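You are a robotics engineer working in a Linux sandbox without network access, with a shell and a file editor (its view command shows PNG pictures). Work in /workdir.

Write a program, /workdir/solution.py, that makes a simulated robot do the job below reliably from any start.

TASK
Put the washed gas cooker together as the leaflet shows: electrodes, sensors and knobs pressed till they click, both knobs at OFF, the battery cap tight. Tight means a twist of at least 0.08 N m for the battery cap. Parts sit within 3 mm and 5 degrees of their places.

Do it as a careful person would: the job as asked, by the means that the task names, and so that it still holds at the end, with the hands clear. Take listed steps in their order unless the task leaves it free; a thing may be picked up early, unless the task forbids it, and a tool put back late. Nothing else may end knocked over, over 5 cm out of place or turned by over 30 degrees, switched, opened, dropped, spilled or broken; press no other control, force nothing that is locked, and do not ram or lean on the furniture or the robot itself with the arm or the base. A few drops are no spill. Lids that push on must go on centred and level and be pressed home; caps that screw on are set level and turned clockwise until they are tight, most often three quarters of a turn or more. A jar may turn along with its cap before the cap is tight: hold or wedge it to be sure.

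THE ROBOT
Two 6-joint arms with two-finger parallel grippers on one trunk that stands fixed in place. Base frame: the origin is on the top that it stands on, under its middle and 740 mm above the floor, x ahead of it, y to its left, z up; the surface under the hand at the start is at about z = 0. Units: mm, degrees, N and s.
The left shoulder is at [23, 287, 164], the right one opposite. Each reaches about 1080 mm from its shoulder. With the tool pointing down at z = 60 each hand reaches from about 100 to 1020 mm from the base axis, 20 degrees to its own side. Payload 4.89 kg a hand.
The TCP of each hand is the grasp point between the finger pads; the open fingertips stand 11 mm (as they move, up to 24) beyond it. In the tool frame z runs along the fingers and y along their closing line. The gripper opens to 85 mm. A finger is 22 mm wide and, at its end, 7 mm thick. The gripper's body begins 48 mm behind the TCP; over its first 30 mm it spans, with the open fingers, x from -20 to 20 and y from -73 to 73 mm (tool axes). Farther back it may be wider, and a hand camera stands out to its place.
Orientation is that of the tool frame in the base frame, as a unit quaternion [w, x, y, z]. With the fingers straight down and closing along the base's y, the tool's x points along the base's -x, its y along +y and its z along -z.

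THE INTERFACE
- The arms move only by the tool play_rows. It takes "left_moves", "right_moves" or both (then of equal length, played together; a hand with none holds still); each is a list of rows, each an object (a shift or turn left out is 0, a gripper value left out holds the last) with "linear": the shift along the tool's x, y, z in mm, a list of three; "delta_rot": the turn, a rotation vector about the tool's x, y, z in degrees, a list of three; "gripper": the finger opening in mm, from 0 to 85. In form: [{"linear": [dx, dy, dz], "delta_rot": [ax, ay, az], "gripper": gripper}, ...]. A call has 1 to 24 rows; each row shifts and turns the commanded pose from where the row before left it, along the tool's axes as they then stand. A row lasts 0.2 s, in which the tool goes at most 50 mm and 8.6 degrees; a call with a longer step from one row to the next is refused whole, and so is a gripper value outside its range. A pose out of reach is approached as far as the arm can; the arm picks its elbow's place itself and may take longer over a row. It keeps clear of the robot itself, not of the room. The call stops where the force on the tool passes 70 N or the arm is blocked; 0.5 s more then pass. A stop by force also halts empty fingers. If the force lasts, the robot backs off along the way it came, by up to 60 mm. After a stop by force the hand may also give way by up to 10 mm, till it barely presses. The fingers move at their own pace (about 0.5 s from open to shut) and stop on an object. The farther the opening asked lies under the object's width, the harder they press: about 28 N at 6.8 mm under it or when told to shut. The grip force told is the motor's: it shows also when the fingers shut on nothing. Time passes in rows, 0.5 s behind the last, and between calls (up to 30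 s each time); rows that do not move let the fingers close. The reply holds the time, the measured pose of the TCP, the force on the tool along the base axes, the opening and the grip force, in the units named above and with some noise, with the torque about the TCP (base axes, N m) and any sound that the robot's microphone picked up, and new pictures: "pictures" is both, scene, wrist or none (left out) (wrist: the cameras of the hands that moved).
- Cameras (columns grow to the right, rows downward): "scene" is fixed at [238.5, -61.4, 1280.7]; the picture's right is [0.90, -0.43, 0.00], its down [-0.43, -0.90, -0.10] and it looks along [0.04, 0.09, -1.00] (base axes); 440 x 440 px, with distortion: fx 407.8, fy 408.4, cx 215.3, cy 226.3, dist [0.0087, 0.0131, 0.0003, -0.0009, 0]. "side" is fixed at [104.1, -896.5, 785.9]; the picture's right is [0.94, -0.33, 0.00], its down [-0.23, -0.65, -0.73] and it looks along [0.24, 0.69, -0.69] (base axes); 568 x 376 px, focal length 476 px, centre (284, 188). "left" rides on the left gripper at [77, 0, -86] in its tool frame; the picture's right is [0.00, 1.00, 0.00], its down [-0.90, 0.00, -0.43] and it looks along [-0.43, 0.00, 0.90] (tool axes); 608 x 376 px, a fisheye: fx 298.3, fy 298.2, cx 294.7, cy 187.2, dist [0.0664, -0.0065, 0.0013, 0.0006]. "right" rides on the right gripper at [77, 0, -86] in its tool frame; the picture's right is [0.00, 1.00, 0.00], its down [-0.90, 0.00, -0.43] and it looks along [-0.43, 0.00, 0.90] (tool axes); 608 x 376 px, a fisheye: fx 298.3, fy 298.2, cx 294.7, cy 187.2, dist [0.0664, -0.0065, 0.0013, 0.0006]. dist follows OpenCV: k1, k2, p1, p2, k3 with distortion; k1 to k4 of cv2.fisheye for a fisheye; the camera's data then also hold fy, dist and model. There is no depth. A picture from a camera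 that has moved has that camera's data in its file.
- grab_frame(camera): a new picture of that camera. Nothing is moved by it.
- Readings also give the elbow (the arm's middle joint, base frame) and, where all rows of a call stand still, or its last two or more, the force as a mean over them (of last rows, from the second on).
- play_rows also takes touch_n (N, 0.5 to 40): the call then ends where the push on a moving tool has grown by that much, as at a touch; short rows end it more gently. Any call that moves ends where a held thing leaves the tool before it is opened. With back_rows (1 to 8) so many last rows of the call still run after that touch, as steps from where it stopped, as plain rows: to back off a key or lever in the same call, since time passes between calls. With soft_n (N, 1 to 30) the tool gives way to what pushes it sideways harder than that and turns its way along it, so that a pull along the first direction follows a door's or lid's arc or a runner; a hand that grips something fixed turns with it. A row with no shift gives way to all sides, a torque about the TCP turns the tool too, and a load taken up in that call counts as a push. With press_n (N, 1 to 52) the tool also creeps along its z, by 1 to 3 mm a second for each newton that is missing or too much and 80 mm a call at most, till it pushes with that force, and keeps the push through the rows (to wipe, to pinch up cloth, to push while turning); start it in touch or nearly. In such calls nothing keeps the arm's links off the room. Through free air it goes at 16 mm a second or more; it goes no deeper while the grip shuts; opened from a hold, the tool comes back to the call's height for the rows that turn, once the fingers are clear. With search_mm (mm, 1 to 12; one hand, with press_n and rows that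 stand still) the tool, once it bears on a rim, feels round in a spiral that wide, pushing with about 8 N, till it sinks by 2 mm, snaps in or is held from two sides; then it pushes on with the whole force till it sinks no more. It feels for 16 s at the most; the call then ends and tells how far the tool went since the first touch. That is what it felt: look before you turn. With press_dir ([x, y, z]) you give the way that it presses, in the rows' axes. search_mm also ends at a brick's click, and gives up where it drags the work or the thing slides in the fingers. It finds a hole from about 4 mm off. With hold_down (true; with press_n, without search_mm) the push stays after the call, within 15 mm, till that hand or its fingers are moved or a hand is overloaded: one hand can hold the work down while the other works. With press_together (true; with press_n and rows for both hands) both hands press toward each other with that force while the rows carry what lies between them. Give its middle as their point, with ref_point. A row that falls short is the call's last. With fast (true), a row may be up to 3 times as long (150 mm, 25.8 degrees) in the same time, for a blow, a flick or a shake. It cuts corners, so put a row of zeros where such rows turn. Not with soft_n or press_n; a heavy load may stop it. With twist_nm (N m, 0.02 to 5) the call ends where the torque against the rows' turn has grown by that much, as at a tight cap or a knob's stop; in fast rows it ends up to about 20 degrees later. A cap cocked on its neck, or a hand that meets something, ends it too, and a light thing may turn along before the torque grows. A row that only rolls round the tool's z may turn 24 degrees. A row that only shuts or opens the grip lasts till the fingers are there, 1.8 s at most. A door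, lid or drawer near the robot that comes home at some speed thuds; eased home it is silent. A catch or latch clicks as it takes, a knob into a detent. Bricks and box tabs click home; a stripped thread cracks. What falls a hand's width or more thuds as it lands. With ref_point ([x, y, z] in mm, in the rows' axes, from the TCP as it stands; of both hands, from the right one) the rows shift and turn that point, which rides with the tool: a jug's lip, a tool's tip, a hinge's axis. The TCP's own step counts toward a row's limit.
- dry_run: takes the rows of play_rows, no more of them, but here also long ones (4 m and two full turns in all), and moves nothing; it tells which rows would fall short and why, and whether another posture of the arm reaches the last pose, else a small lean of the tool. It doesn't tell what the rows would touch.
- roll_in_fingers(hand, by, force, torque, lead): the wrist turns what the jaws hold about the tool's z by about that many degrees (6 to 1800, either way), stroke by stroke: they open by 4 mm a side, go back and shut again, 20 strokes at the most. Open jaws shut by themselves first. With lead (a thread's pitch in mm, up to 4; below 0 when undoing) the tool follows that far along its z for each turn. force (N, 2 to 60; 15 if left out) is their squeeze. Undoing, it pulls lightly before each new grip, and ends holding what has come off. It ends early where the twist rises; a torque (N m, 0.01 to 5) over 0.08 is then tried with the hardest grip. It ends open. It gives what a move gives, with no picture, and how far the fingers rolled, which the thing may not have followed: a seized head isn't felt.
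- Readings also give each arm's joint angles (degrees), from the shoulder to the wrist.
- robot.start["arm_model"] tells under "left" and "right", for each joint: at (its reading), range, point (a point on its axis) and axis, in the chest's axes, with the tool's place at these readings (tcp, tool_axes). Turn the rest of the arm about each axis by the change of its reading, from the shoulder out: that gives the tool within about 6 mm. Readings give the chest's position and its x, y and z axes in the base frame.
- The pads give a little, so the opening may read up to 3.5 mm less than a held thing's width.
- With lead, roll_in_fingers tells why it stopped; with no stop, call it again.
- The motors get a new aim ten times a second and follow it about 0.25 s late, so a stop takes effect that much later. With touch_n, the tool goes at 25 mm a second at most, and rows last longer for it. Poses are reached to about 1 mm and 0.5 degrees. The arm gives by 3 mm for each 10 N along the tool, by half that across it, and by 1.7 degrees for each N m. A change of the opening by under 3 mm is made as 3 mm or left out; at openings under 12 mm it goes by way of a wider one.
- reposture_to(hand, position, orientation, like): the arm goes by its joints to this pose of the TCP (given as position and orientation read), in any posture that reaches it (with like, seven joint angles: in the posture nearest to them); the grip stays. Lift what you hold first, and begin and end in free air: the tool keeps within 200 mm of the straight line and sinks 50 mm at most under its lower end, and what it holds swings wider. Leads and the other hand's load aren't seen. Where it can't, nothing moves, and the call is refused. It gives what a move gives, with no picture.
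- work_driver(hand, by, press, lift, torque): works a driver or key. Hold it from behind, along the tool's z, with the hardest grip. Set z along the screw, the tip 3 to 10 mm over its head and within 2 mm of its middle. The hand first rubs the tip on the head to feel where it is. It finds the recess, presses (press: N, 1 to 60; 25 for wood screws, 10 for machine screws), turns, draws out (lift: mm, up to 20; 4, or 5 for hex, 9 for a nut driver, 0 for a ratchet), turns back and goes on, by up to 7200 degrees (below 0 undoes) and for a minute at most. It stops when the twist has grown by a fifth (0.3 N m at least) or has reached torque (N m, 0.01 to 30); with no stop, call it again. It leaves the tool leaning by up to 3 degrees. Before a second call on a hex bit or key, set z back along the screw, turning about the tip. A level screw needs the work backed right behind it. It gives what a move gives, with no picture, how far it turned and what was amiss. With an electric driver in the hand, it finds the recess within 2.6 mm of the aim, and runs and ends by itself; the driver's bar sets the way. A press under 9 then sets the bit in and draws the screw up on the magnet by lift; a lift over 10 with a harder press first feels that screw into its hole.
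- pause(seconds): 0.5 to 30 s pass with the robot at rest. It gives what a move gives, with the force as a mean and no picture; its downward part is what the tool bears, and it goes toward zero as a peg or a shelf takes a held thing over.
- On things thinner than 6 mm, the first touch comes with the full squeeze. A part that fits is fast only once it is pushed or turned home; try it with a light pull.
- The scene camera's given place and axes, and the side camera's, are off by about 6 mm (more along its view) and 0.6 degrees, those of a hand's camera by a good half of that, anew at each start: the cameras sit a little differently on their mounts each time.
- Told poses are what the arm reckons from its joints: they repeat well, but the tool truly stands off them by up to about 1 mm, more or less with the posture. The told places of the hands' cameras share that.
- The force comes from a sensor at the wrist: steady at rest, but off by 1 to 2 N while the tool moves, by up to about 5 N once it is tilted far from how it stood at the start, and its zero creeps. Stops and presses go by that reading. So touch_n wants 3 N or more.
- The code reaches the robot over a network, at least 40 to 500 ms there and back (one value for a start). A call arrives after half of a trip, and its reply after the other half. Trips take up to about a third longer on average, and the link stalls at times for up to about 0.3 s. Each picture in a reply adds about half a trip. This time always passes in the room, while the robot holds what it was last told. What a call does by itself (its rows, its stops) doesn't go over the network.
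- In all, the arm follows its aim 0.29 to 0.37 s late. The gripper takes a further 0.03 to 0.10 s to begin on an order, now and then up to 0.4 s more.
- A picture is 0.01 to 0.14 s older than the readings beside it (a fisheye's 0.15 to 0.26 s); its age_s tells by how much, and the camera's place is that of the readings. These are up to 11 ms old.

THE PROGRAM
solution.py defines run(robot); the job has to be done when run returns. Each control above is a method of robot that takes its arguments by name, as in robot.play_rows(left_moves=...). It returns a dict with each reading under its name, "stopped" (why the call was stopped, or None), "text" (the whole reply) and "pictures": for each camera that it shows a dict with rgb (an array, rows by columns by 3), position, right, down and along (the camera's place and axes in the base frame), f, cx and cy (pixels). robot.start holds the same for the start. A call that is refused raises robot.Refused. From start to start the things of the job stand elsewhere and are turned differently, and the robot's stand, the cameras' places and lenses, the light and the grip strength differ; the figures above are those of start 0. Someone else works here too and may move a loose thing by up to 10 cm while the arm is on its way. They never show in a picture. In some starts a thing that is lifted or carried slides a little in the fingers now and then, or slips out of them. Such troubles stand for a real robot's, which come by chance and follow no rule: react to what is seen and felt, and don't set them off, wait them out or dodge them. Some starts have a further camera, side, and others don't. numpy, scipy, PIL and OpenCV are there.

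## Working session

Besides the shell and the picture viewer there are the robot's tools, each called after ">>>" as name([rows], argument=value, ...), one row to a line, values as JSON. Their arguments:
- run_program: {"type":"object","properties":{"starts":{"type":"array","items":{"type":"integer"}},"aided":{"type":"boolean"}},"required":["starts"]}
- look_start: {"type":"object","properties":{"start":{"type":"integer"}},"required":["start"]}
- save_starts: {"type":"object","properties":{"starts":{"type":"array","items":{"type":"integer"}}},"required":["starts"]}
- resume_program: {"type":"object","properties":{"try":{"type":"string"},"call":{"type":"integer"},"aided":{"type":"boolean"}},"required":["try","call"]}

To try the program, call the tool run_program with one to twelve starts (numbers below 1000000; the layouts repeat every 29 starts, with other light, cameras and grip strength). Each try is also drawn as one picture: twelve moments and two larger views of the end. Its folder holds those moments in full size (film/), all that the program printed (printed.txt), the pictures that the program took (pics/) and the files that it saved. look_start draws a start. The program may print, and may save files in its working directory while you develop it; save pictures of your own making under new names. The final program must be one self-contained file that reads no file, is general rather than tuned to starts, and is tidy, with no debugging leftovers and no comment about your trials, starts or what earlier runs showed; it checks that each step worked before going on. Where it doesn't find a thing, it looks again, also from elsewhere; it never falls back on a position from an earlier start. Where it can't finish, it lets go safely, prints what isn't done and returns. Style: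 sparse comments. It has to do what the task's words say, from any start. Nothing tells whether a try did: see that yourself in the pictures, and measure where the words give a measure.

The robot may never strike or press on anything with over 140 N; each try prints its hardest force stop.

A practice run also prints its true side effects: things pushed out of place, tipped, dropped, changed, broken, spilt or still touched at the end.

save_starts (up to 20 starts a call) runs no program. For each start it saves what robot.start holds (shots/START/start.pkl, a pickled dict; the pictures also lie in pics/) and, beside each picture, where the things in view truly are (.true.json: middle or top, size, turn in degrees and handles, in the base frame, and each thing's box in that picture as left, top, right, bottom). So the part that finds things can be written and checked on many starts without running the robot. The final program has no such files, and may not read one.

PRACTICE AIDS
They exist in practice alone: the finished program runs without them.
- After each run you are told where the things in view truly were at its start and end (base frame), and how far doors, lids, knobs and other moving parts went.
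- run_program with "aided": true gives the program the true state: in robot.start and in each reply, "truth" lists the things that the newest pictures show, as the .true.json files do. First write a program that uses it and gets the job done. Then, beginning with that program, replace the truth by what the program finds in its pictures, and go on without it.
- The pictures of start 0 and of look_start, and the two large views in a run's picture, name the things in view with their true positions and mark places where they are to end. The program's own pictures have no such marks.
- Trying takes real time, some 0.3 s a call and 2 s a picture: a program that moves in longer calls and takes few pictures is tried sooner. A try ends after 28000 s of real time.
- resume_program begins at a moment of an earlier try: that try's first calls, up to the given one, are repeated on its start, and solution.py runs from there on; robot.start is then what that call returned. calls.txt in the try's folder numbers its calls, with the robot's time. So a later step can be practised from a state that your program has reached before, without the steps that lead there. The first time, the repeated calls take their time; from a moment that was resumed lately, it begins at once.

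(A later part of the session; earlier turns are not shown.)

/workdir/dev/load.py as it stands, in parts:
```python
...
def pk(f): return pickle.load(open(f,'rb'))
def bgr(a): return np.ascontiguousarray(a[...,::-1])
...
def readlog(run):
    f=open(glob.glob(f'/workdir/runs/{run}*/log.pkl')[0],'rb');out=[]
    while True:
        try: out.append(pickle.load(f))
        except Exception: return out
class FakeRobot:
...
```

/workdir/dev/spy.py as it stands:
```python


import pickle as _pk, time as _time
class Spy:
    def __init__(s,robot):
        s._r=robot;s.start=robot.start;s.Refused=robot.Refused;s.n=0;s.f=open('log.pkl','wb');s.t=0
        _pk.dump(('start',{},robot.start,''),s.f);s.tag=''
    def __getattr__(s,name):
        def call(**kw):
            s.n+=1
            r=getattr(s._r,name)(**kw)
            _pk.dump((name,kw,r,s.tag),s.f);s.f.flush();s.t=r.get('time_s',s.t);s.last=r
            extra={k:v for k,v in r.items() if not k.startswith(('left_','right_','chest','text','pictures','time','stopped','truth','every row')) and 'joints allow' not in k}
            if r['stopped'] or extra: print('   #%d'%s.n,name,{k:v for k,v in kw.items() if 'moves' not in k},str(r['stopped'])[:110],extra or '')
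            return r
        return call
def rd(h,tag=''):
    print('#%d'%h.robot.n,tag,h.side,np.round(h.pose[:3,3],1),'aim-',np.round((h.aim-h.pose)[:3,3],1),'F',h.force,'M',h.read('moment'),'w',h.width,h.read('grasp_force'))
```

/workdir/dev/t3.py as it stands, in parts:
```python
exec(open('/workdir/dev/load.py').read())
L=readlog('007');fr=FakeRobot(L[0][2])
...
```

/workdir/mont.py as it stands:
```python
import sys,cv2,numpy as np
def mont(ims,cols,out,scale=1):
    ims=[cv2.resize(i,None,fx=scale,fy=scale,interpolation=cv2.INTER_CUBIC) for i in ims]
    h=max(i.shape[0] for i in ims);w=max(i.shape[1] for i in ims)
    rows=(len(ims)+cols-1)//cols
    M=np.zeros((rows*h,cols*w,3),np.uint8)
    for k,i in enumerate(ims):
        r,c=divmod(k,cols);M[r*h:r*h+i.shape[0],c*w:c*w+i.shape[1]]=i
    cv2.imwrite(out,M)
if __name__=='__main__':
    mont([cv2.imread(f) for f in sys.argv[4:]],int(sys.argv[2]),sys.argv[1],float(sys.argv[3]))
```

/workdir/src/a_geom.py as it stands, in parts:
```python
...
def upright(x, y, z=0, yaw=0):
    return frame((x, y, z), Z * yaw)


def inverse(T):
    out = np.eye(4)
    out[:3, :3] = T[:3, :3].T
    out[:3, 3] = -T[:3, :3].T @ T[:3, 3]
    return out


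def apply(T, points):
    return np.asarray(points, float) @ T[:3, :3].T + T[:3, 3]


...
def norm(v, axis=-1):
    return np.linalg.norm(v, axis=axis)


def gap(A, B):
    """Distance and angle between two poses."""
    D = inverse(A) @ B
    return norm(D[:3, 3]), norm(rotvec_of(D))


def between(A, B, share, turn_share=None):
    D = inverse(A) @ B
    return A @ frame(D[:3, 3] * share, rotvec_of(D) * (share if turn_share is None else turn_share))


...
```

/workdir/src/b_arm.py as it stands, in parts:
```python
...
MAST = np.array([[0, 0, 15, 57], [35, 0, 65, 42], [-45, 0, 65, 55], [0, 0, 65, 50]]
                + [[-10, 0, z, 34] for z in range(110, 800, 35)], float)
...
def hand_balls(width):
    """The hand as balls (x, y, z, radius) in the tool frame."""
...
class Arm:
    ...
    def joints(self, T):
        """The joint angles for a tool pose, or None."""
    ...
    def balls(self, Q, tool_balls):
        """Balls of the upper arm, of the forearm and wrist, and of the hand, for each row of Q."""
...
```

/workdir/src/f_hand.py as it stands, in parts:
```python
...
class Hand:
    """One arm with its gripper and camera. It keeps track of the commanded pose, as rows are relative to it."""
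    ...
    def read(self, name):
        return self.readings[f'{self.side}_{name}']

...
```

>>> run_program(starts=[0], aided=true)

```text
start 0: the program ran to its end; ended at 232 s after 369 calls; force stops 1, the hardest at 70 N; side effects: none; picture: runs/008_start0/film.png
truly, at the start (base frame, mm): gas cooker body middle [455.0, 11.0, 43.0], turned -91.0 degrees; large spill ring middle [190.0, 294.0, 8.0], turned 101.0 degrees; large burner head middle [272.0, -484.0, 10.0], turned 13.0 degrees; large flame ring middle [40.0, 190.0, 6.0], turned -7.0 degrees; large burner cap middle [525.0, -531.0, 7.0], turned -2.0 degrees; pan support middle [500.0, 354.0, 30.0], turned -168.0 degrees; knob bezel middle [140.0, -5.0, 4.0], turned -41.0 degrees; small spill ring middle [362.0, -334.0, 8.0], turned -120.0 degrees; small burner head middle [307.0, 471.0, 10.0], turned 83.0 degrees; small flame ring middle [193.0, -415.0, 6.0], turned -15.0 degrees; small burner cap middle [450.0, 529.0, 7.0], turned -156.0 degrees; pan support middle [580.0, -330.0, 30.0], turned 13.0 degrees; knob bezel middle [242.0, -214.0, 4.0], turned 176.0 degrees; ignition battery middle [244.0, 0.0, 29.0], turned -90.0 degrees; white spark electrode middle [257.0, 154.0, 5.0], turned 135.0 degrees; copper flame sensor middle [289.0, -122.0, 5.0], turned -90.0 degrees
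truly, at the end (base frame, mm): gas cooker body middle [455.0, 11.0, 43.0], turned -91.0 degrees; large spill ring middle [190.0, 294.0, 8.0], turned 101.0 degrees; large burner head middle [272.0, -484.0, 10.0], turned 13.0 degrees; large flame ring middle [40.0, 190.0, 6.0], turned -7.0 degrees; large burner cap middle [525.0, -531.0, 7.0], turned -2.0 degrees; pan support middle [500.0, 354.0, 30.0], turned -168.0 degrees; knob bezel middle [140.0, -5.0, 4.0], turned -41.0 degrees; small spill ring middle [366.0, -334.0, 8.0], turned -121.0 degrees; small burner head middle [307.0, 471.0, 10.0], turned 83.0 degrees; small flame ring middle [193.0, -415.0, 6.0], turned -15.0 degrees; small burner cap middle [450.0, 529.0, 7.0], turned -156.0 degrees; pan support middle [577.0, -320.0, 30.0], turned 13.0 degrees; knob bezel middle [242.0, -214.0, 4.0], turned 176.0 degrees; ignition battery middle [244.0, 0.0, 29.0], turned -90.0 degrees; copper flame sensor middle [289.0, -122.0, 5.0], turned -90.0 degrees; gas knob middle [163.0, 174.0, 12.0], turned -22.0 degrees
ws {} None {'stops so far': '1, the hardest at 70 N'}
   #359 play_rows {'pictures': 'wrist'} None {'stops so far': '1, the hardest at 70 N'}
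#359 over left [486.  139.9 133.3] aim- [ 0.2 -0.3 -0.4] F [-0.6  1.3 -0.7] M [-0.16, -0.15, -0.29] w 0.0 21.5
     truth white spark electrode [258.0, 155.0, 4.0] yaw 45.0 tilt 90 [-1.0, 10.0]
   #360 play_rows {} None {'stops so far': '1, the hardest at 70 N'}
   #361 play_rows {} None {'stops so far': '1, the hardest at 70 N'}
   #362 play_rows {'pictures': 'wrist'} None {'stops so far': '1, the hardest at 70 N'}
#362 near left [485.8 139.6 105.6] aim- [ 0.4 -0.1  0.1] F [-0.5  1.1 -0.8] M [-0.15, -0.13, -0.26] w 0.0 21.4
     truth white spark electrode [258.0, 155.0, 4.0] yaw 45.0 tilt 90 [-1.0, 10.0]
   #363 play_rows {'touch_n': 3} None {'stops so far': '1, the hardest at 70 N'}
#363 touch left [486.3 139.4  92.3] aim- [-0.1  0.1 -0.6] F [-0.9  1.2 -0.7] M [-0.16, -0.15, -0.27] w 0.0 21.9
   #364 play_rows {'pictures': 'wrist'} None {'stops so far': '1, the hardest at 70 N'}
#364 touched left [486.3 139.4  92.4] aim- [-0.1  0.1 -0.7] F [-0.7  1.2 -0.8] M [-0.16, -0.16, -0.26] w 0.0 22.0
     truth white spark electrode [258.0, 155.0, 4.0] yaw 45.0 tilt 90 [-1.0, 10.0]
   #365 play_rows {'press_n': 20, 'press_dir': [-0.8737311394202414, 0.0022275229409401544, 0.4864040852510944]} None {'stops so far': '1, the hardest at 70 N'}
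0.11, -0.7]
right_moment: [-0.01, 0.02, 0.0]
right_width: 30.4
right_grasp_force: 0.0
right_joint angles: [-31.2, -16.1, 0.0, 110.6, 94.7, 90.0, -31.0]
right_elbow: [-36.8, -353.0, 572.0]
left joints allow a turn about the tool's z of: [10.0, -330.0]
chest position: [0.1, -0.2, 164.1]
chest axes: [[1.0, 0.0, 0.0004], [0.0, 1.0, 0.0001], [-0.0004, -0.0001, 1.0]]
stops so far: 1, the hardest at 70 N
   #366 play_rows {'pictures': 'wrist'} None {'stops so far': '1, the hardest at 70 N'}
#366 pressed left [485.8 139.5  88.9] aim- [ 0.4 -0.   2.8] F [-2.8  3.  21.2] M [-0.12, -0.39, -0.3] w 0.0 18.1
     truth white spark electrode [258.0, 155.0, 4.0] yaw 45.0 tilt 90 [-1.0, 10.0]
   #367 play_rows {} None {'stops so far': '1, the hardest at 70 N'}
   #368 play_rows {} None {'stops so far': '1, the hardest at 70 N'}
   #369 play_rows {'pictures': 'wrist'} None {'stops so far': '1, the hardest at 70 N'}
#369 left left [443.2 139.2 105.9] aim- [-0.2  0.  -0.1] F [-0.5  1.3 -0.9] M [-0.15, -0.17, -0.29] w 21.9 0.1
     truth white spark electrode [258.0, 155.0, 4.0] yaw 45.0 tilt 90 [-1.0, 10.0]
```

```bash
cd /workdir; sed -i "s/'truth','every row'/'truth','every row','stops so far'/" dev/spy.py; grep -v "None {'stops so far'" runs/008_start0/printed.txt | cut -c1-220 | head -150
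```

```text
[{'name': 'gas cooker body', 'centre': [455.0, 11.0, 43.0], 'size': [420.0, 278.0, 85.0], 'yaw': -91.0, 'tilt': 0, 'foot_top_z': [0.0, 85.0]}, {'name': 'large spill ring', 'centre': [190.0, 294.0, 8.0], 'size': [127.0, 1
#246 open0 right [ 362.4 -382.4   24.6] aim- [ 0.3 -0.1  0.1] F [ 0.1 -0.1 -0.5] M [0.02, 0.01, 0.02] w 26.4 0.1
     truth small spill ring [362.0, -334.0, 8.0] yaw -120.0 tilt 0 [0.0, 15.0]
#248 shut0 right [ 362.4 -382.3   25. ] aim- [ 0.3 -0.2 -0.3] F [ 0.2 -0.4  1.2] M [0.19, 0.06, 0.04] w 17.2 28.2
     truth small spill ring [363.0, -335.0, 8.0] yaw -120.0 tilt 0 [0.0, 16.0]
#250 up0 right [ 363.3 -382.6   75.1] aim- [-0.4  0.1 -0.3] F [-0.2  0.3  0.6] M [0.18, -0.08, -0.04] w 8.0 27.7
     truth small spill ring [364.0, -344.0, 33.0] yaw -125.0 tilt 35 [-17.0, 84.0]
#252 later0 right [ 363.3 -382.6   75.2] aim- [-0.4  0.1 -0.4] F [-0.3  0.   0.9] M [0.17, -0.05, -0.02] w 8.0 27.5
     truth small spill ring [364.0, -344.0, 33.0] yaw -125.0 tilt 35 [-17.0, 84.0]
#254 touch right [ 363.5 -382.7   27.1] aim- [ 0.1 -0.3 -0.1] F [ 0.3 -2.2  6.1] M [0.51, 0.06, 0.02] w 16.3 27.5
#255 down right [ 363.4 -382.6   27. ] aim- [ 0.2 -0.4 -0. ] F [ 0.  -1.8  5.8] M [0.51, 0.0, 0.02] w 16.3 27.8
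     truth small spill ring [364.0, -335.0, 8.0] yaw -120.0 tilt 1 [-1.0, 17.0]
#258 left right [ 362.8 -382.4   74.9] aim- [ 0.1 -0.1  0.4] F [-0.7 -0.6 -0.1] M [0.09, -0.1, -0.01] w 26.0 0.1
     truth small spill ring [364.0, -334.0, 8.0] yaw -120.0 tilt 0 [0.0, 15.0]
   #262 play_rows {'touch_n': 3} stopped in row 5 (right hand): the force on the tool changed by as much as was asked; the commanded pose now l 
#263 open20 right [ 364.2 -391.7   27.4] aim- [0. 0. 0.] F [-1.   0.5  0. ] M [-0.05, -0.14, -0.04] w 20.1 0.1
     truth small spill ring [364.0, -334.0, 8.0] yaw -120.0 tilt 0 [0.0, 15.0]
#265 shut20 right [ 364.2 -391.9   28.2] aim- [ 0.   0.2 -0.8] F [-0.6 -0.1  2. ] M [0.25, -0.06, 0.03] w 8.8 27.8
     truth small spill ring [364.0, -335.0, 8.0] yaw -120.0 tilt 0 [0.0, 15.0]
#267 up20 right [ 364.  -391.7   77.6] aim- [ 0.1  0.  -0.1] F [-0.2 -0.3 -1.7] M [0.06, -0.04, -0.03] w 6.0 25.7
     truth small spill ring [364.0, -337.0, 40.0] yaw -122.0 tilt 19 [8.0, 72.0]
#269 later20 right [ 364.  -391.7   77.7] aim- [ 0.1  0.  -0.2] F [-0.2 -0.3 -1.7] M [0.06, -0.03, -0.02] w 6.0 26.7
     truth small spill ring [364.0, -337.0, 40.0] yaw -122.0 tilt 19 [8.0, 72.0]
   #271 play_rows {'touch_n': 3} stopped in row 13 (right hand): the force on the tool changed by as much as was asked; the commanded pose now  
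#271 touch right [ 364.2 -392.7   29.9] aim- [0. 0. 0.] F [-0.2  0.2  1.5] M [0.14, -0.04, 0.02] w 7.7 27.5
#272 down right [ 364.3 -392.6   30.1] aim- [-0.1 -0.1 -0.2] F [-0.2  0.1  1.7] M [0.17, -0.07, 0.01] w 7.7 28.3
     truth small spill ring [364.0, -334.0, 8.0] yaw -120.0 tilt 0 [0.0, 16.0]
#275 left right [ 364.6 -409.5   76.8] aim- [-0.3 -0.5 -0. ] F [ 0.1  0.8 -0.1] M [-0.11, 0.01, 0.0] w 20.4 0.1
     truth small spill ring [364.0, -334.0, 8.0] yaw -120.0 tilt 0 [0.0, 15.0]
   #279 play_rows {'touch_n': 3} stopped in row 4 (right hand): the force on the tool changed by as much as was asked; the commanded pose now l 
#280 open35 right [ 365.1 -398.    27.4] aim- [-0.1  0.1  0. ] F [-0.2  0.2  1.2] M [-0.1, -0.06, -0.01] w 16.3 0.0
     truth small spill ring [364.0, -334.0, 8.0] yaw -120.0 tilt 0 [0.0, 15.0]
#282 shut35 right [ 365.1 -398.1   27.8] aim- [-0.1  0.2 -0.4] F [-0.3 -0.3  1.7] M [0.03, -0.1, -0.02] w 5.6 26.5
     truth small spill ring [365.0, -335.0, 8.0] yaw -120.0 tilt 0 [0.0, 15.0]
#284 up35 right [ 364.6 -397.8   77.5] aim- [ 0.2 -0.1 -0. ] F [-0.7  0.5 -0.4] M [-0.12, -0.1, -0.08] w 5.3 26.2
     truth small spill ring [364.0, -335.0, 51.0] yaw -121.0 tilt 6 [35.0, 67.0]
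#286 later35 right [ 364.6 -397.8   77.5] aim- [ 0.2 -0.1 -0. ] F [-0.4  0.8 -0.4] M [-0.16, -0.07, -0.06] w 5.3 25.9
     truth small spill ring [364.0, -335.0, 51.0] yaw -121.0 tilt 7 [35.0, 67.0]
   #288 play_rows {'touch_n': 3} stopped in row 13 (right hand): the force on the tool changed by as much as was asked; the commanded pose now  
#288 touch right [ 364.9 -398.1   28.4] aim- [0. 0. 0.] F [-1.1  0.7  1.3] M [-0.06, -0.19, -0.08] w 5.3 25.5
#289 down right [ 364.9 -398.1   28.4] aim- [0. 0. 0.] F [-1.1  0.4  0.9] M [-0.09, -0.14, -0.05] w 5.3 25.8
     truth small spill ring [364.0, -334.0, 8.0] yaw -121.0 tilt 0 [0.0, 15.0]
#292 left right [ 364.5 -426.2   69.8] aim- [ 0.3 -0.2 -0.1] F [ 0.6 -0.2 -1.4] M [0.11, 0.06, 0.03] w 16.0 0.0
     truth small spill ring [365.0, -334.0, 8.0] yaw -120.0 tilt 0 [0.0, 15.0]
#299 inside right [ 365.9 -334.5   19.8] aim- [-0.   0.  -0.1] F [-1.5 -0.6  4.6] M [0.14, 0.01, 0.05] w 55.9 0.8
     truth small spill ring [365.0, -334.0, 8.0] yaw -120.0 tilt 0 [0.0, 15.0]
#301 inside open right [ 365.9 -334.4   20.2] aim- [-0.  -0.1 -0.5] F [-0.8 -0.5  0.9] M [0.09, -0.04, 0.01] w 74.8 0.0
     truth small spill ring [366.0, -334.0, 7.0] yaw -121.0 tilt 0 [0.0, 15.0]
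#303 inside up right [ 365.5 -334.3   67.9] aim- [-0.1 -0.   0.4] F [-0.2 -0.3 -0.9] M [0.04, -0.03, -0.01] w 75.1 0.0
     truth small spill ring [366.0, -334.0, 8.0] yaw -121.0 tilt 0 [0.0, 15.0]
#305 later right [ 365.5 -334.3   68. ] aim- [-0.1 -0.   0.3] F [-0.2 -0.2 -1.1] M [0.03, -0.04, 0.0] w 75.1 0.0
     truth small spill ring [366.0, -334.0, 8.0] yaw -121.0 tilt 0 [0.0, 15.0]
   #307 play_rows {'touch_n': 3} stopped in row 5 (right hand): the force on the tool changed by as much as was asked; the commanded pose now l 
#307 touch right [ 365.5 -334.5   21.1] aim- [0. 0. 0.] F [ 0.  -0.1  1.3] M [0.02, -0.04, 0.01] w 75.1 0.1
#310 left right [ 365.4 -334.3   71.3] aim- [ 0.1 -0.1 -0.1] F [-0.4  0.1 -1.4] M [-0.01, -0.05, -0.01] w 49.6 0.0
     truth small spill ring [366.0, -334.0, 8.0] yaw -121.0 tilt 0 [0.0, 15.0]
#314 fin right [ 540.4 -339.5   66. ] aim- [ 0.  -0.4  0.2] F [-0.3  0.1  0.1] M [-0.02, -0.03, 0.0] w 19.6 0.1
     truth pan support [500.0, 354.0, 30.0] yaw -168.0 tilt 0 [0.0, 59.0]
     truth pan support [580.0, -330.0, 30.0] yaw 13.0 tilt 0 [0.0, 59.0]
#316 fin shut right [ 540.4 -339.5   66. ] aim- [ 0.  -0.4  0.2] F [-0.4  0.1  0.2] M [-0.03, -0.03, 0.01] w 6.0 26.9
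     truth pan support [500.0, 354.0, 30.0] yaw -168.0 tilt 0 [0.0, 59.0]
     truth pan support [580.0, -330.0, 30.0] yaw 13.0 tilt 0 [0.0, 59.0]
#318 fin up right [ 540.2 -339.6  116.1] aim- [ 0.2 -0.2  0.1] F [-0.2 -0.2 -4.6] M [0.01, 0.1, 0.0] w 6.0 27.0
     truth pan support [500.0, 354.0, 30.0] yaw -168.0 tilt 0 [0.0, 59.0]
     truth pan support [580.0, -330.0, 79.0] yaw 13.0 tilt 0 [49.0, 109.0]
#320 later right [ 540.2 -339.6  116.1] aim- [ 0.2 -0.2  0.1] F [-0.3 -0.3 -4.2] M [0.01, 0.11, -0.01] w 6.0 27.6
     truth pan support [500.0, 354.0, 30.0] yaw -168.0 tilt 0 [0.0, 59.0]
     truth pan support [580.0, -330.0, 79.0] yaw 13.0 tilt 0 [49.0, 110.0]
#322 touch right [ 540.6 -339.6   66.5] aim- [-0.2 -0.2 -0.4] F [-0.4  0.2 -2.8] M [-0.04, -0.01, 0.01] w 6.0 27.0
#325 left right [ 540.5 -339.7  105.8] aim- [-0.1 -0.1  0.3] F [ 0.1  0.4 -1.1] M [-0.05, 0.01, -0.01] w 20.1 0.1
     truth pan support [500.0, 354.0, 30.0] yaw -168.0 tilt 0 [0.0, 59.0]
     truth pan support [580.0, -330.0, 30.0] yaw 13.0 tilt 0 [0.0, 59.0]
#330 in right [ 580.3 -330.6   67.8] aim- [0.1 0.1 0.4] F [ 0.8 -0.2  0.6] M [0.03, 0.0, 0.02] w 33.2 0.0
     truth pan support [500.0, 354.0, 30.0] yaw -168.0 tilt 0 [0.0, 59.0]
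     truth pan support [580.0, -330.0, 30.0] yaw 13.0 tilt 0 [0.0, 59.0]
#332 in open right [ 580.2 -330.7   68.4] aim- [ 0.2  0.2 -0.2] F [-1.3 -1.1  2.4] M [0.14, -0.09, 0.0] w 56.4 0.0
     truth pan support [500.0, 354.0, 30.0] yaw -168.0 tilt 0 [0.0, 59.0]
     truth pan support [579.0, -331.0, 30.0] yaw 13.0 tilt 0 [0.0, 59.0]
#334 in up right [ 580.  -330.4  117.1] aim- [ 0.3 -0.   0.8] F [-0.5  0.1 -0.2] M [0.0, -0.07, -0.01] w 59.2 0.0
     truth pan support [500.0, 354.0, 30.0] yaw -168.0 tilt 0 [0.0, 59.0]
     truth pan support [579.0, -331.0, 30.0] yaw 13.0 tilt 0 [0.0, 59.0]
#336 later right [ 580.  -330.4  117.1] aim- [ 0.3 -0.   0.8] F [-0.6  0.1 -0.5] M [0.0, -0.08, 0.0] w 59.2 0.0
     truth pan support [500.0, 354.0, 30.0] yaw -168.0 tilt 0 [0.0, 59.0]
     truth pan support [579.0, -331.0, 30.0] yaw 13.0 tilt 0 [0.0, 59.0]
   #338 play_rows {'touch_n': 3} stopped in row 5 (right hand): the force on the tool changed by as much as was asked; the commanded pose now l 
#338 touch right [ 580.4 -330.2   77.7] aim- [0. 0. 0.] F [-0.2 -0.1  0.8] M [0.02, -0.03, 0.01] w 59.2 0.5
#341 left right [ 580.1 -330.3  117.2] aim- [0.2 0.1 0.4] F [-0.1 -1.1 -0.8] M [0.15, -0.03, -0.01] w 30.4 0.0
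     truth pan support [500.0, 354.0, 30.0] yaw -168.0 tilt 0 [0.0, 59.0]
     truth pan support [577.0, -320.0, 30.0] yaw 13.0 tilt 0 [0.0, 59.0]
[[  0.62  -0.69  -0.36 265.35]
 [ -0.6   -0.72   0.35 147.48]
 [ -0.5    0.    -0.87  27.  ]
 [  0.     0.     0.     1.  ]]
no ik [281.53021734 131.84968427  65.97225921]
#344 hover left [419.6 499.8 299.9] aim- [0.2 0.2 0. ] F [0.3 0.2 0.1] M [-0.03, 0.02, 0.0] w 20.1 0.0
     truth white spark electrode [257.0, 154.0, 5.0] yaw 135.0 tilt 90 [0.0, 9.0]
   #346 play_rows {} stopped in row 7 (left hand): the force on the tool passed its limit at 70 N (the readings are from after the  {'stops so far': '1, the hardest at 70 N'}
   #350 play_rows {'touch_n': 3} stopped in row 3 (left hand): the force on the tool changed by as much as was asked; the commanded pose now li {'stops so far': '1, the hardest at 70 N'}
#350 touch left [264.2 147.3  34.2] aim- [0. 0. 0.] F [0.1 0.6 0.4] M [-0.07, -0.05, 0.04] w 20.1 0.1
#351 at left [264.3 147.3  34.6] aim- [-0.1  0.  -0.4] F [-0.1  0.5  0.6] M [-0.06, -0.1, 0.01] w 20.1 0.1
     truth white spark electrode [257.0, 154.0, 5.0] yaw 135.0 tilt 90 [0.0, 9.0]
#353 shut left [264.6 147.2  34.9] aim- [-0.4  0.1 -0.7] F [-0.4  0.7  1.4] M [-0.03, -0.12, 0.02] w 0.0 17.9
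     truth white spark electrode [258.0, 155.0, 4.0] yaw 44.0 tilt 90 [-1.0, 10.0]
   #354 play_rows {} stopped in row 3 (left hand): the held thing left the tool; the commanded pose is now the measured one {'stops so far': '1, the hardest at 70 N'}
#355 up left [264.4 147.   75.5] aim- [0. 0. 0.] F [-0.6  0.9  0.2] M [-0.09, -0.14, 0.02] w 0.0 21.6
     truth white spark electrode [258.0, 155.0, 4.0] yaw 45.0 tilt 90 [-1.0, 10.0]
[[ 4.9000e-01  1.0000e-02  8.7000e-01  4.8632e+02]
 [ 0.0000e+00 -1.0000e+00  1.0000e-02  1.3940e+02]
 [ 8.7000e-01 -0.0000e+00 -4.9000e-01  1.0276e+02]
 [ 0.0000e+00  0.0000e+00  0.0000e+00  1.0000e+00]]
#359 over left [486.  139.9 133.3] aim- [ 0.2 -0.3 -0.4] F [-0.6  1.3 -0.7] M [-0.16, -0.15, -0.29] w 0.0 21.5
     truth white spark electrode [258.0, 155.0, 4.0] yaw 45.0 tilt 90 [-1.0, 10.0]
#362 near left [485.8 139.6 105.6] aim- [ 0.4 -0.1  0.1] F [-0.5  1.1 -0.8] M [-0.15, -0.13, -0.26] w 0.0 21.4
     truth white spark electrode [258.0, 155.0, 4.0] yaw 45.0 tilt 90 [-1.0, 10.0]
#363 touch left [486.3 139.4  92.3] aim- [-0.1  0.1 -0.6] F [-0.9  1.2 -0.7] M [-0.16, -0.15, -0.27] w 0.0 21.9
#364 touched left [486.3 139.4  92.4] aim- [-0.1  0.1 -0.7] F [-0.7  1.2 -0.8] M [-0.16, -0.16, -0.26] w 0.0 22.0
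     truth white spark electrode [258.0, 155.0, 4.0] yaw 45.0 tilt 90 [-1.0, 10.0]
0.11, -0.7]
right_moment: [-0.01, 0.02, 0.0]
right_width: 30.4
right_grasp_force: 0.0
right_joint angles: [-31.2, -16.1, 0.0, 110.6, 94.7, 90.0, -31.0]
right_elbow: [-36.8, -353.0, 572.0]
left joints allow a turn about the tool's z of: [10.0, -330.0]
chest position: [0.1, -0.2, 164.1]
chest axes: [[1.0, 0.0, 0.0004], [0.0, 1.0, 0.0001], [-0.0004, -0.0001, 1.0]]
stops so far: 1, the hardest at 70 N
#366 pressed left [485.8 139.5  88.9] aim- [ 0.4 -0.   2.8] F [-2.8  3.  21.2] M [-0.12, -0.39, -0.3] w 0.0 18.1
     truth white spark electrode [258.0, 155.0, 4.0] yaw 45.0 tilt 90 [-1.0, 10.0]
#369 left left [443.2 139.2 105.9] aim- [-0.2  0.  -0.1] F [-0.5  1.3 -0.9] M [-0.15, -0.17, -0.29] w 21.9 0.1
     truth white spark electrode [258.0, 155.0, 4.0] yaw 45.0 tilt 90 [-1.0, 10.0]
```

```bash
cd /workdir && cat > dev/t4.py <<'E'
exec(open('/workdir/dev/load.py').read())
import re,collections
L=readlog('008');fr=FakeRobot(L[0][2]);h=Hand(fr,'right',dict(L[0][2]));D=pk('runs/008_start0/dry.pkl')
print(collections.Counter(re.sub(r'[\d.]+ mm.*','',str(d[2])) for d in D))
rows=[]
for A,B,t in D:
    m=re.match(r"row 9 \(row 9: the arm would meet the robot's body; short by ([\d.]+)",t or '')
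    if not m: continue
    far=gap(A,B)[0];T=between(A,B,1-float(m[1])/far);q=h.arm.joints(T)
    if q is None: continue
    near,fa,hand=[g[0] for g in h.arm.balls(q,hand_balls(85))];best=[]
    for nm,a in(('far',fa),('hand',hand)):
        for nm2,b in(('near',near),('col',h.arm.column),('mast',MAST)):
            d=norm(a[:,None,:3]-b[None,:,:3])-a[:,None,3]-b[None,:,3]
            if nm=='far' and nm2=='near': d[:7]=999;d[:,8:]=999
            best.append((round(d.min()),nm,nm2,*map(int,np.unravel_index(d.argmin(),d.shape))))
    rows.append((min(best),T,q))
pickle.dump(rows,open('dev/selfhits.pkl','wb'))
g=collections.defaultdict(list)
for b,T,q in rows: g[(b[1],b[2],b[4],b[3] if b[1]=='far' or b[3]<4 else 4+(b[3]-4)%31 if (b[3]-4)%31<6 else 'pad')].append(b[0])
for k in sorted(g,key=str): print(k,sorted(g[k]))
E
python3 dev/t4.py
```

```text
Counter({"row 9 (row 9: the arm would meet the robot's body; short by ": 212, 'None': 11, 'row 9 (row 9: joint 6 at its end (1 is at the shoulder); short by ': 8, 'row 8, 9 (row 8: the arm would meet the other arm; short by ': 5, 'row 7, 8, 9 (row 7: the arm would meet the other arm; short by ': 3, "row 8, 9 (row 8: the arm would meet the robot's body; short by ": 1})
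('far', 'mast', 10, 9) [-32]
('far', 'mast', 11, 11) [-27]
('far', 'near', 2, 10) [22, 22, 23, 23, 23, 24, 24, 24, 24, 24, 24, 24, 25, 25, 25, 25, 26, 26, 26, 26, 26, 27, 27, 28, 28, 29, 33]
('hand', 'col', 0, 'pad') [16, 22, 27]
('hand', 'col', 1, 'pad') [28]
('hand', 'col', 2, 'pad') [20, 30]
('hand', 'col', 3, 'pad') [19, 19, 22, 22, 22, 22, 25, 25]
('hand', 'col', 3, 1) [19]
('hand', 'col', 3, 7) [19, 23]
('hand', 'mast', 1, 'pad') [-26, -20, -19, -11, -8, 5]
('hand', 'mast', 1, 4) [-24]
('hand', 'mast', 1, 6) [-17, -15]
('hand', 'mast', 1, 7) [-22, -12, -7]
('hand', 'mast', 10, 1) [-28]
('hand', 'mast', 2, 'pad') [-25]
('hand', 'mast', 3, 'pad') [-16, -10, -7, -1]
('hand', 'mast', 5, 1) [-25, -18]
('hand', 'mast', 5, 3) [-26, -24]
('hand', 'mast', 5, 5) [-11]
('hand', 'mast', 6, 3) [-35]
('hand', 'mast', 6, 6) [-9]
('hand', 'mast', 6, 7) [-22, -21, -20, -19, -17]
('hand', 'mast', 7, 'pad') [-26, -20]
('hand', 'mast', 8, 1) [-44]
('hand', 'mast', 8, 6) [-36]
('hand', 'mast', 8, 7) [-17]
('hand', 'near', 0, 'pad') [5, 5, 8, 9, 9, 9, 9, 10, 13, 13, 15, 15, 15, 16, 17, 17, 17, 18, 20, 25]
('hand', 'near', 0, 1) [-4, 1, 2, 2, 7, 9, 9, 11, 12, 13, 16, 17, 19]
('hand', 'near', 0, 3) [12, 21]
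('hand', 'near', 0, 7) [-3, 3, 4, 7, 8, 10, 11, 11, 12, 12, 14, 15, 19, 20, 21, 21]
('hand', 'near', 1, 'pad') [15, 16, 16, 16, 16, 16, 17, 18, 19, 19, 19, 20, 20, 20, 21, 21, 21, 21, 22, 22, 22]
('hand', 'near', 1, 1) [5, 6, 8, 11, 11, 11, 11, 11, 12, 12, 12, 12, 13, 14, 14, 15, 16, 16, 16, 18, 21, 21, 21]
('hand', 'near', 1, 3) [10, 12]
('hand', 'near', 1, 5) [22, 22, 22, 23, 23, 24, 25]
('hand', 'near', 1, 7) [16, 17, 17, 18, 18, 18, 21, 21, 21, 21, 21, 21, 21, 22, 22, 22, 22, 22, 22, 22, 23, 23, 24, 36]
```

```bash
cd /workdir && cat >> dev/t4.py <<'E'
print([round(q[2],1) for b,T,q in rows if b[1:3]==('far','near')]);print(max(q[2] for b,T,q in rows))
print(L[0][2]['arm_model']['right']['range'])
for A,B,t in D:
    m=re.match(r"row 9 \(row 9: joint 6.*short by ([\d.]+)",t or '')
    if m: print(h.arm.joints(between(A,B,1-(float(m[1])+3)/gap(A,B)[0])))
E
python3 dev/t4.py | tail -12
```

```text
('hand', 'near', 1, 7) [16, 17, 17, 18, 18, 18, 21, 21, 21, 21, 21, 21, 21, 22, 22, 22, 22, 22, 22, 22, 23, 23, 24, 36]
[np.float64(158.7), np.float64(157.9), np.float64(158.8), np.float64(158.8), np.float64(158.6), np.float64(158.9), np.float64(158.8), np.float64(158.8), np.float64(158.8), np.float64(158.8), np.float64(158.8), np.float64(158.8), np.float64(158.9), np.float64(158.9), np.float64(158.9), np.float64(158.8), np.float64(158.9), np.float64(158.8), np.float64(158.9), np.float64(158.8), np.float64(158.7), np.float64(158.9), np.float64(158.9), np.float64(158.8), np.float64(159.0), np.float64(158.6), np.float64(158.9)]
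159.04614685963224
[[-170.0, 170.0], [-95.0, 112.0], [0.0, 0.0], [2.0, 164.0], [-66.0, 273.0], [-170.0, 170.0], [-175.0, 175.0]]
None
None
None
None
None
None
None
None
```

```bash
cd /workdir && cat > dev/t5.py <<'E'
exec(open('/workdir/dev/load.py').read())
ims=[]
for s in range(29):
    S=pk(f'shots/{s}/start.pkl');T=json.load(open(f'shots/{s}/pics/000_scene.true.json'))['things']
    c=T[0];C=upright(c['centre'][0]-7.7,c['centre'][1],0,c['yaw']+90)
    print(s,np.round(C[:2,3]),c['yaw']+90,[(t['name'][:4],*np.round(apply(inverse(C),t['centre'])).astype(int).tolist(),t['yaw'],t['tilt']) for t in T if any(k in t['name'] for k in('electrode','sensor','battery'))])
    ims.append(cv2.resize(bgr(S['pictures']['left']['rgb'])[::-1,::-1],None,fx=.55,fy=.55,interpolation=cv2.INTER_AREA))
mont(ims,6,'v/a.png')
E
python3 dev/t5.py
```

```text
0 [447.  11.] -1.0 [('igni', -203, -15, 29, -90.0, 0), ('whit', -193, 140, 5, 135.0, 90), ('copp', -156, -136, 5, -90.0, 90)]
1 [433.  10.] 4.0 [('igni', -296, -8, 25, -154.0, 0), ('whit', -183, 146, 5, -99.0, 90), ('copp', -257, -2, 5, -131.0, 90)]
2 [449. 194.] 2.0 [('igni', -226, 132, 25, -161.0, 0), ('whit', -266, 112, 5, 78.0, 90), ('copp', -306, 64, 5, -8.0, 90)]
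3 [432.   4.] 2.0 [('igni', -253, 154, 25, 44.0, 0), ('whit', -314, 15, 5, 15.0, 90), ('copp', -254, 24, 5, -97.0, 90)]
4 [437.   8.] 1.0 [('igni', -255, -153, 25, 68.0, 0), ('whit', -223, 107, 5, -149.0, 90), ('copp', -213, -173, 5, -21.0, 90)]
5 [441.  53.] -1.0 [('igni', -158, -53, 25, -100.0, 0), ('whit', -274, 51, 5, 140.0, 90), ('copp', -342, 83, 5, -124.0, 90)]
6 [ 438. -100.] 0.0 [('igni', -246, -46, 25, 174.0, 0), ('whit', -329, 32, 5, -65.0, 90), ('copp', -343, -35, 5, 144.0, 90)]
7 [441.   5.] 0.0 [('igni', -162, -76, 25, -132.0, 0), ('whit', -176, 140, 5, -101.0, 90), ('copp', -312, 1, 5, -78.0, 90)]
8 [436.  64.] 1.0 [('igni', -179, -84, 25, -3.0, 0), ('whit', -308, 61, 13, -73.0, 83), ('copp', -236, -114, 5, -21.0, 90)]
9 [438. 500.] 0.0 [('igni', -328, 80, 25, 16.0, 0), ('whit', -262, 43, 5, 76.0, 90), ('copp', -272, -22, 5, 90.0, 90)]
10 [ 448. -105.] -2.0 [('igni', -157, -34, 25, -35.0, 0), ('whit', -254, 5, 5, -173.0, 90), ('copp', -178, -122, 5, 117.0, 90)]
11 [445. 195.] 1.0 [('igni', -162, -60, 25, -174.0, 0), ('whit', -201, 141, 5, 39.0, 90), ('copp', -349, -45, 4, 170.0, 90)]
12 [438.   0.] 0.0 [('igni', -220, -134, 25, 24.0, 0), ('whit', -285, 54, 5, 120.0, 90), ('copp', -327, 64, 5, 117.0, 90)]
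13 [448. 186.] -1.0 [('igni', -300, 52, 25, -37.0, 0), ('whit', -204, 75, 4, -175.0, 90), ('copp', -275, -50, 5, -145.0, 90)]
14 [454.  11.] -1.0 [('igni', -262, -25, 25, 46.0, 0), ('whit', -243, 115, 5, -124.0, 90), ('copp', -235, -125, 5, -103.0, 90)]
15 [ 438. -100.] 0.0 [('igni', -157, 54, 25, -172.0, 0), ('whit', -266, 120, 5, -103.0, 90), ('copp', -282, -27, 5, -136.0, 90)]
16 [452.   1.] 1.0 [('igni', -163, 52, 25, 121.0, 0), ('whit', -237, 87, 5, 110.0, 90), ('copp', -276, -10, 4, -58.0, 90)]
17 [438. 200.] 0.0 [('igni', -153, 30, 25, 24.0, 0), ('whit', -225, 118, 5, 57.0, 90), ('copp', -258, -39, 5, 37.0, 90)]
18 [453. 219.] 1.0 [('igni', -276, -47, 25, -73.0, 0), ('whit', -187, 123, 5, -24.0, 90), ('copp', -175, -92, 5, -117.0, 90)]
19 [436.  -3.] 1.0 [('igni', -180, -122, 25, 168.0, 0), ('whit', -158, 41, 5, 94.0, 90), ('copp', -253, -39, 5, 73.0, 90)]
20 [447. 204.] 0.0 [('igni', -176, 29, 29, -89.0, 0), ('whit', -270, 87, 13, -179.0, 90), ('copp', -255, -52, 5, -138.0, 90)]
21 [438. 100.] 0.0 [('igni', -235, -89, 25, 6.0, 0), ('whit', -211, 52, 4, 125.0, 90), ('copp', -240, -32, 5, 22.0, 90)]
22 [ 452. -117.] 0.0 [('igni', -303, 48, 25, 113.0, 0), ('whit', -175, 110, 5, 74.0, 90), ('copp', -166, 9, 5, -120.0, 90)]
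23 [445.  14.] -2.0 [('igni', -312, -17, 25, -36.0, 0), ('whit', -301, 119, 13, 66.0, 90), ('copp', -172, -39, 5, 63.0, 90)]
24 [447.  24.] -3.0 [('igni', -285, -60, 25, -163.0, 0), ('whit', -171, -4, 5, -91.0, 90), ('copp', -210, -218, 5, 121.0, 90)]
25 [441. -45.] 1.0 [('igni', -156, 25, 25, -75.0, 0), ('whit', -268, 23, 5, 106.0, 90), ('copp', -287, -19, 5, -158.0, 90)]
26 [440. 124.] 0.0 [('igni', -273, -86, 25, -95.0, 0), ('whit', -220, 100, 5, -79.0, 90), ('copp', -164, -146, 5, -91.0, 90)]
27 [441. 213.] -1.0 [('igni', -167, 62, 25, -58.0, 0), ('whit', -230, 108, 5, -74.0, 90), ('copp', -272, -47, 5, 75.0, 90)]
28 [440. -81.] -2.0 [('igni', -297, -62, 25, -54.0, 0), ('whit', -186, 150, 5, 59.0, 90), ('copp', -199, -65, 26, -89.0, 0)]
```

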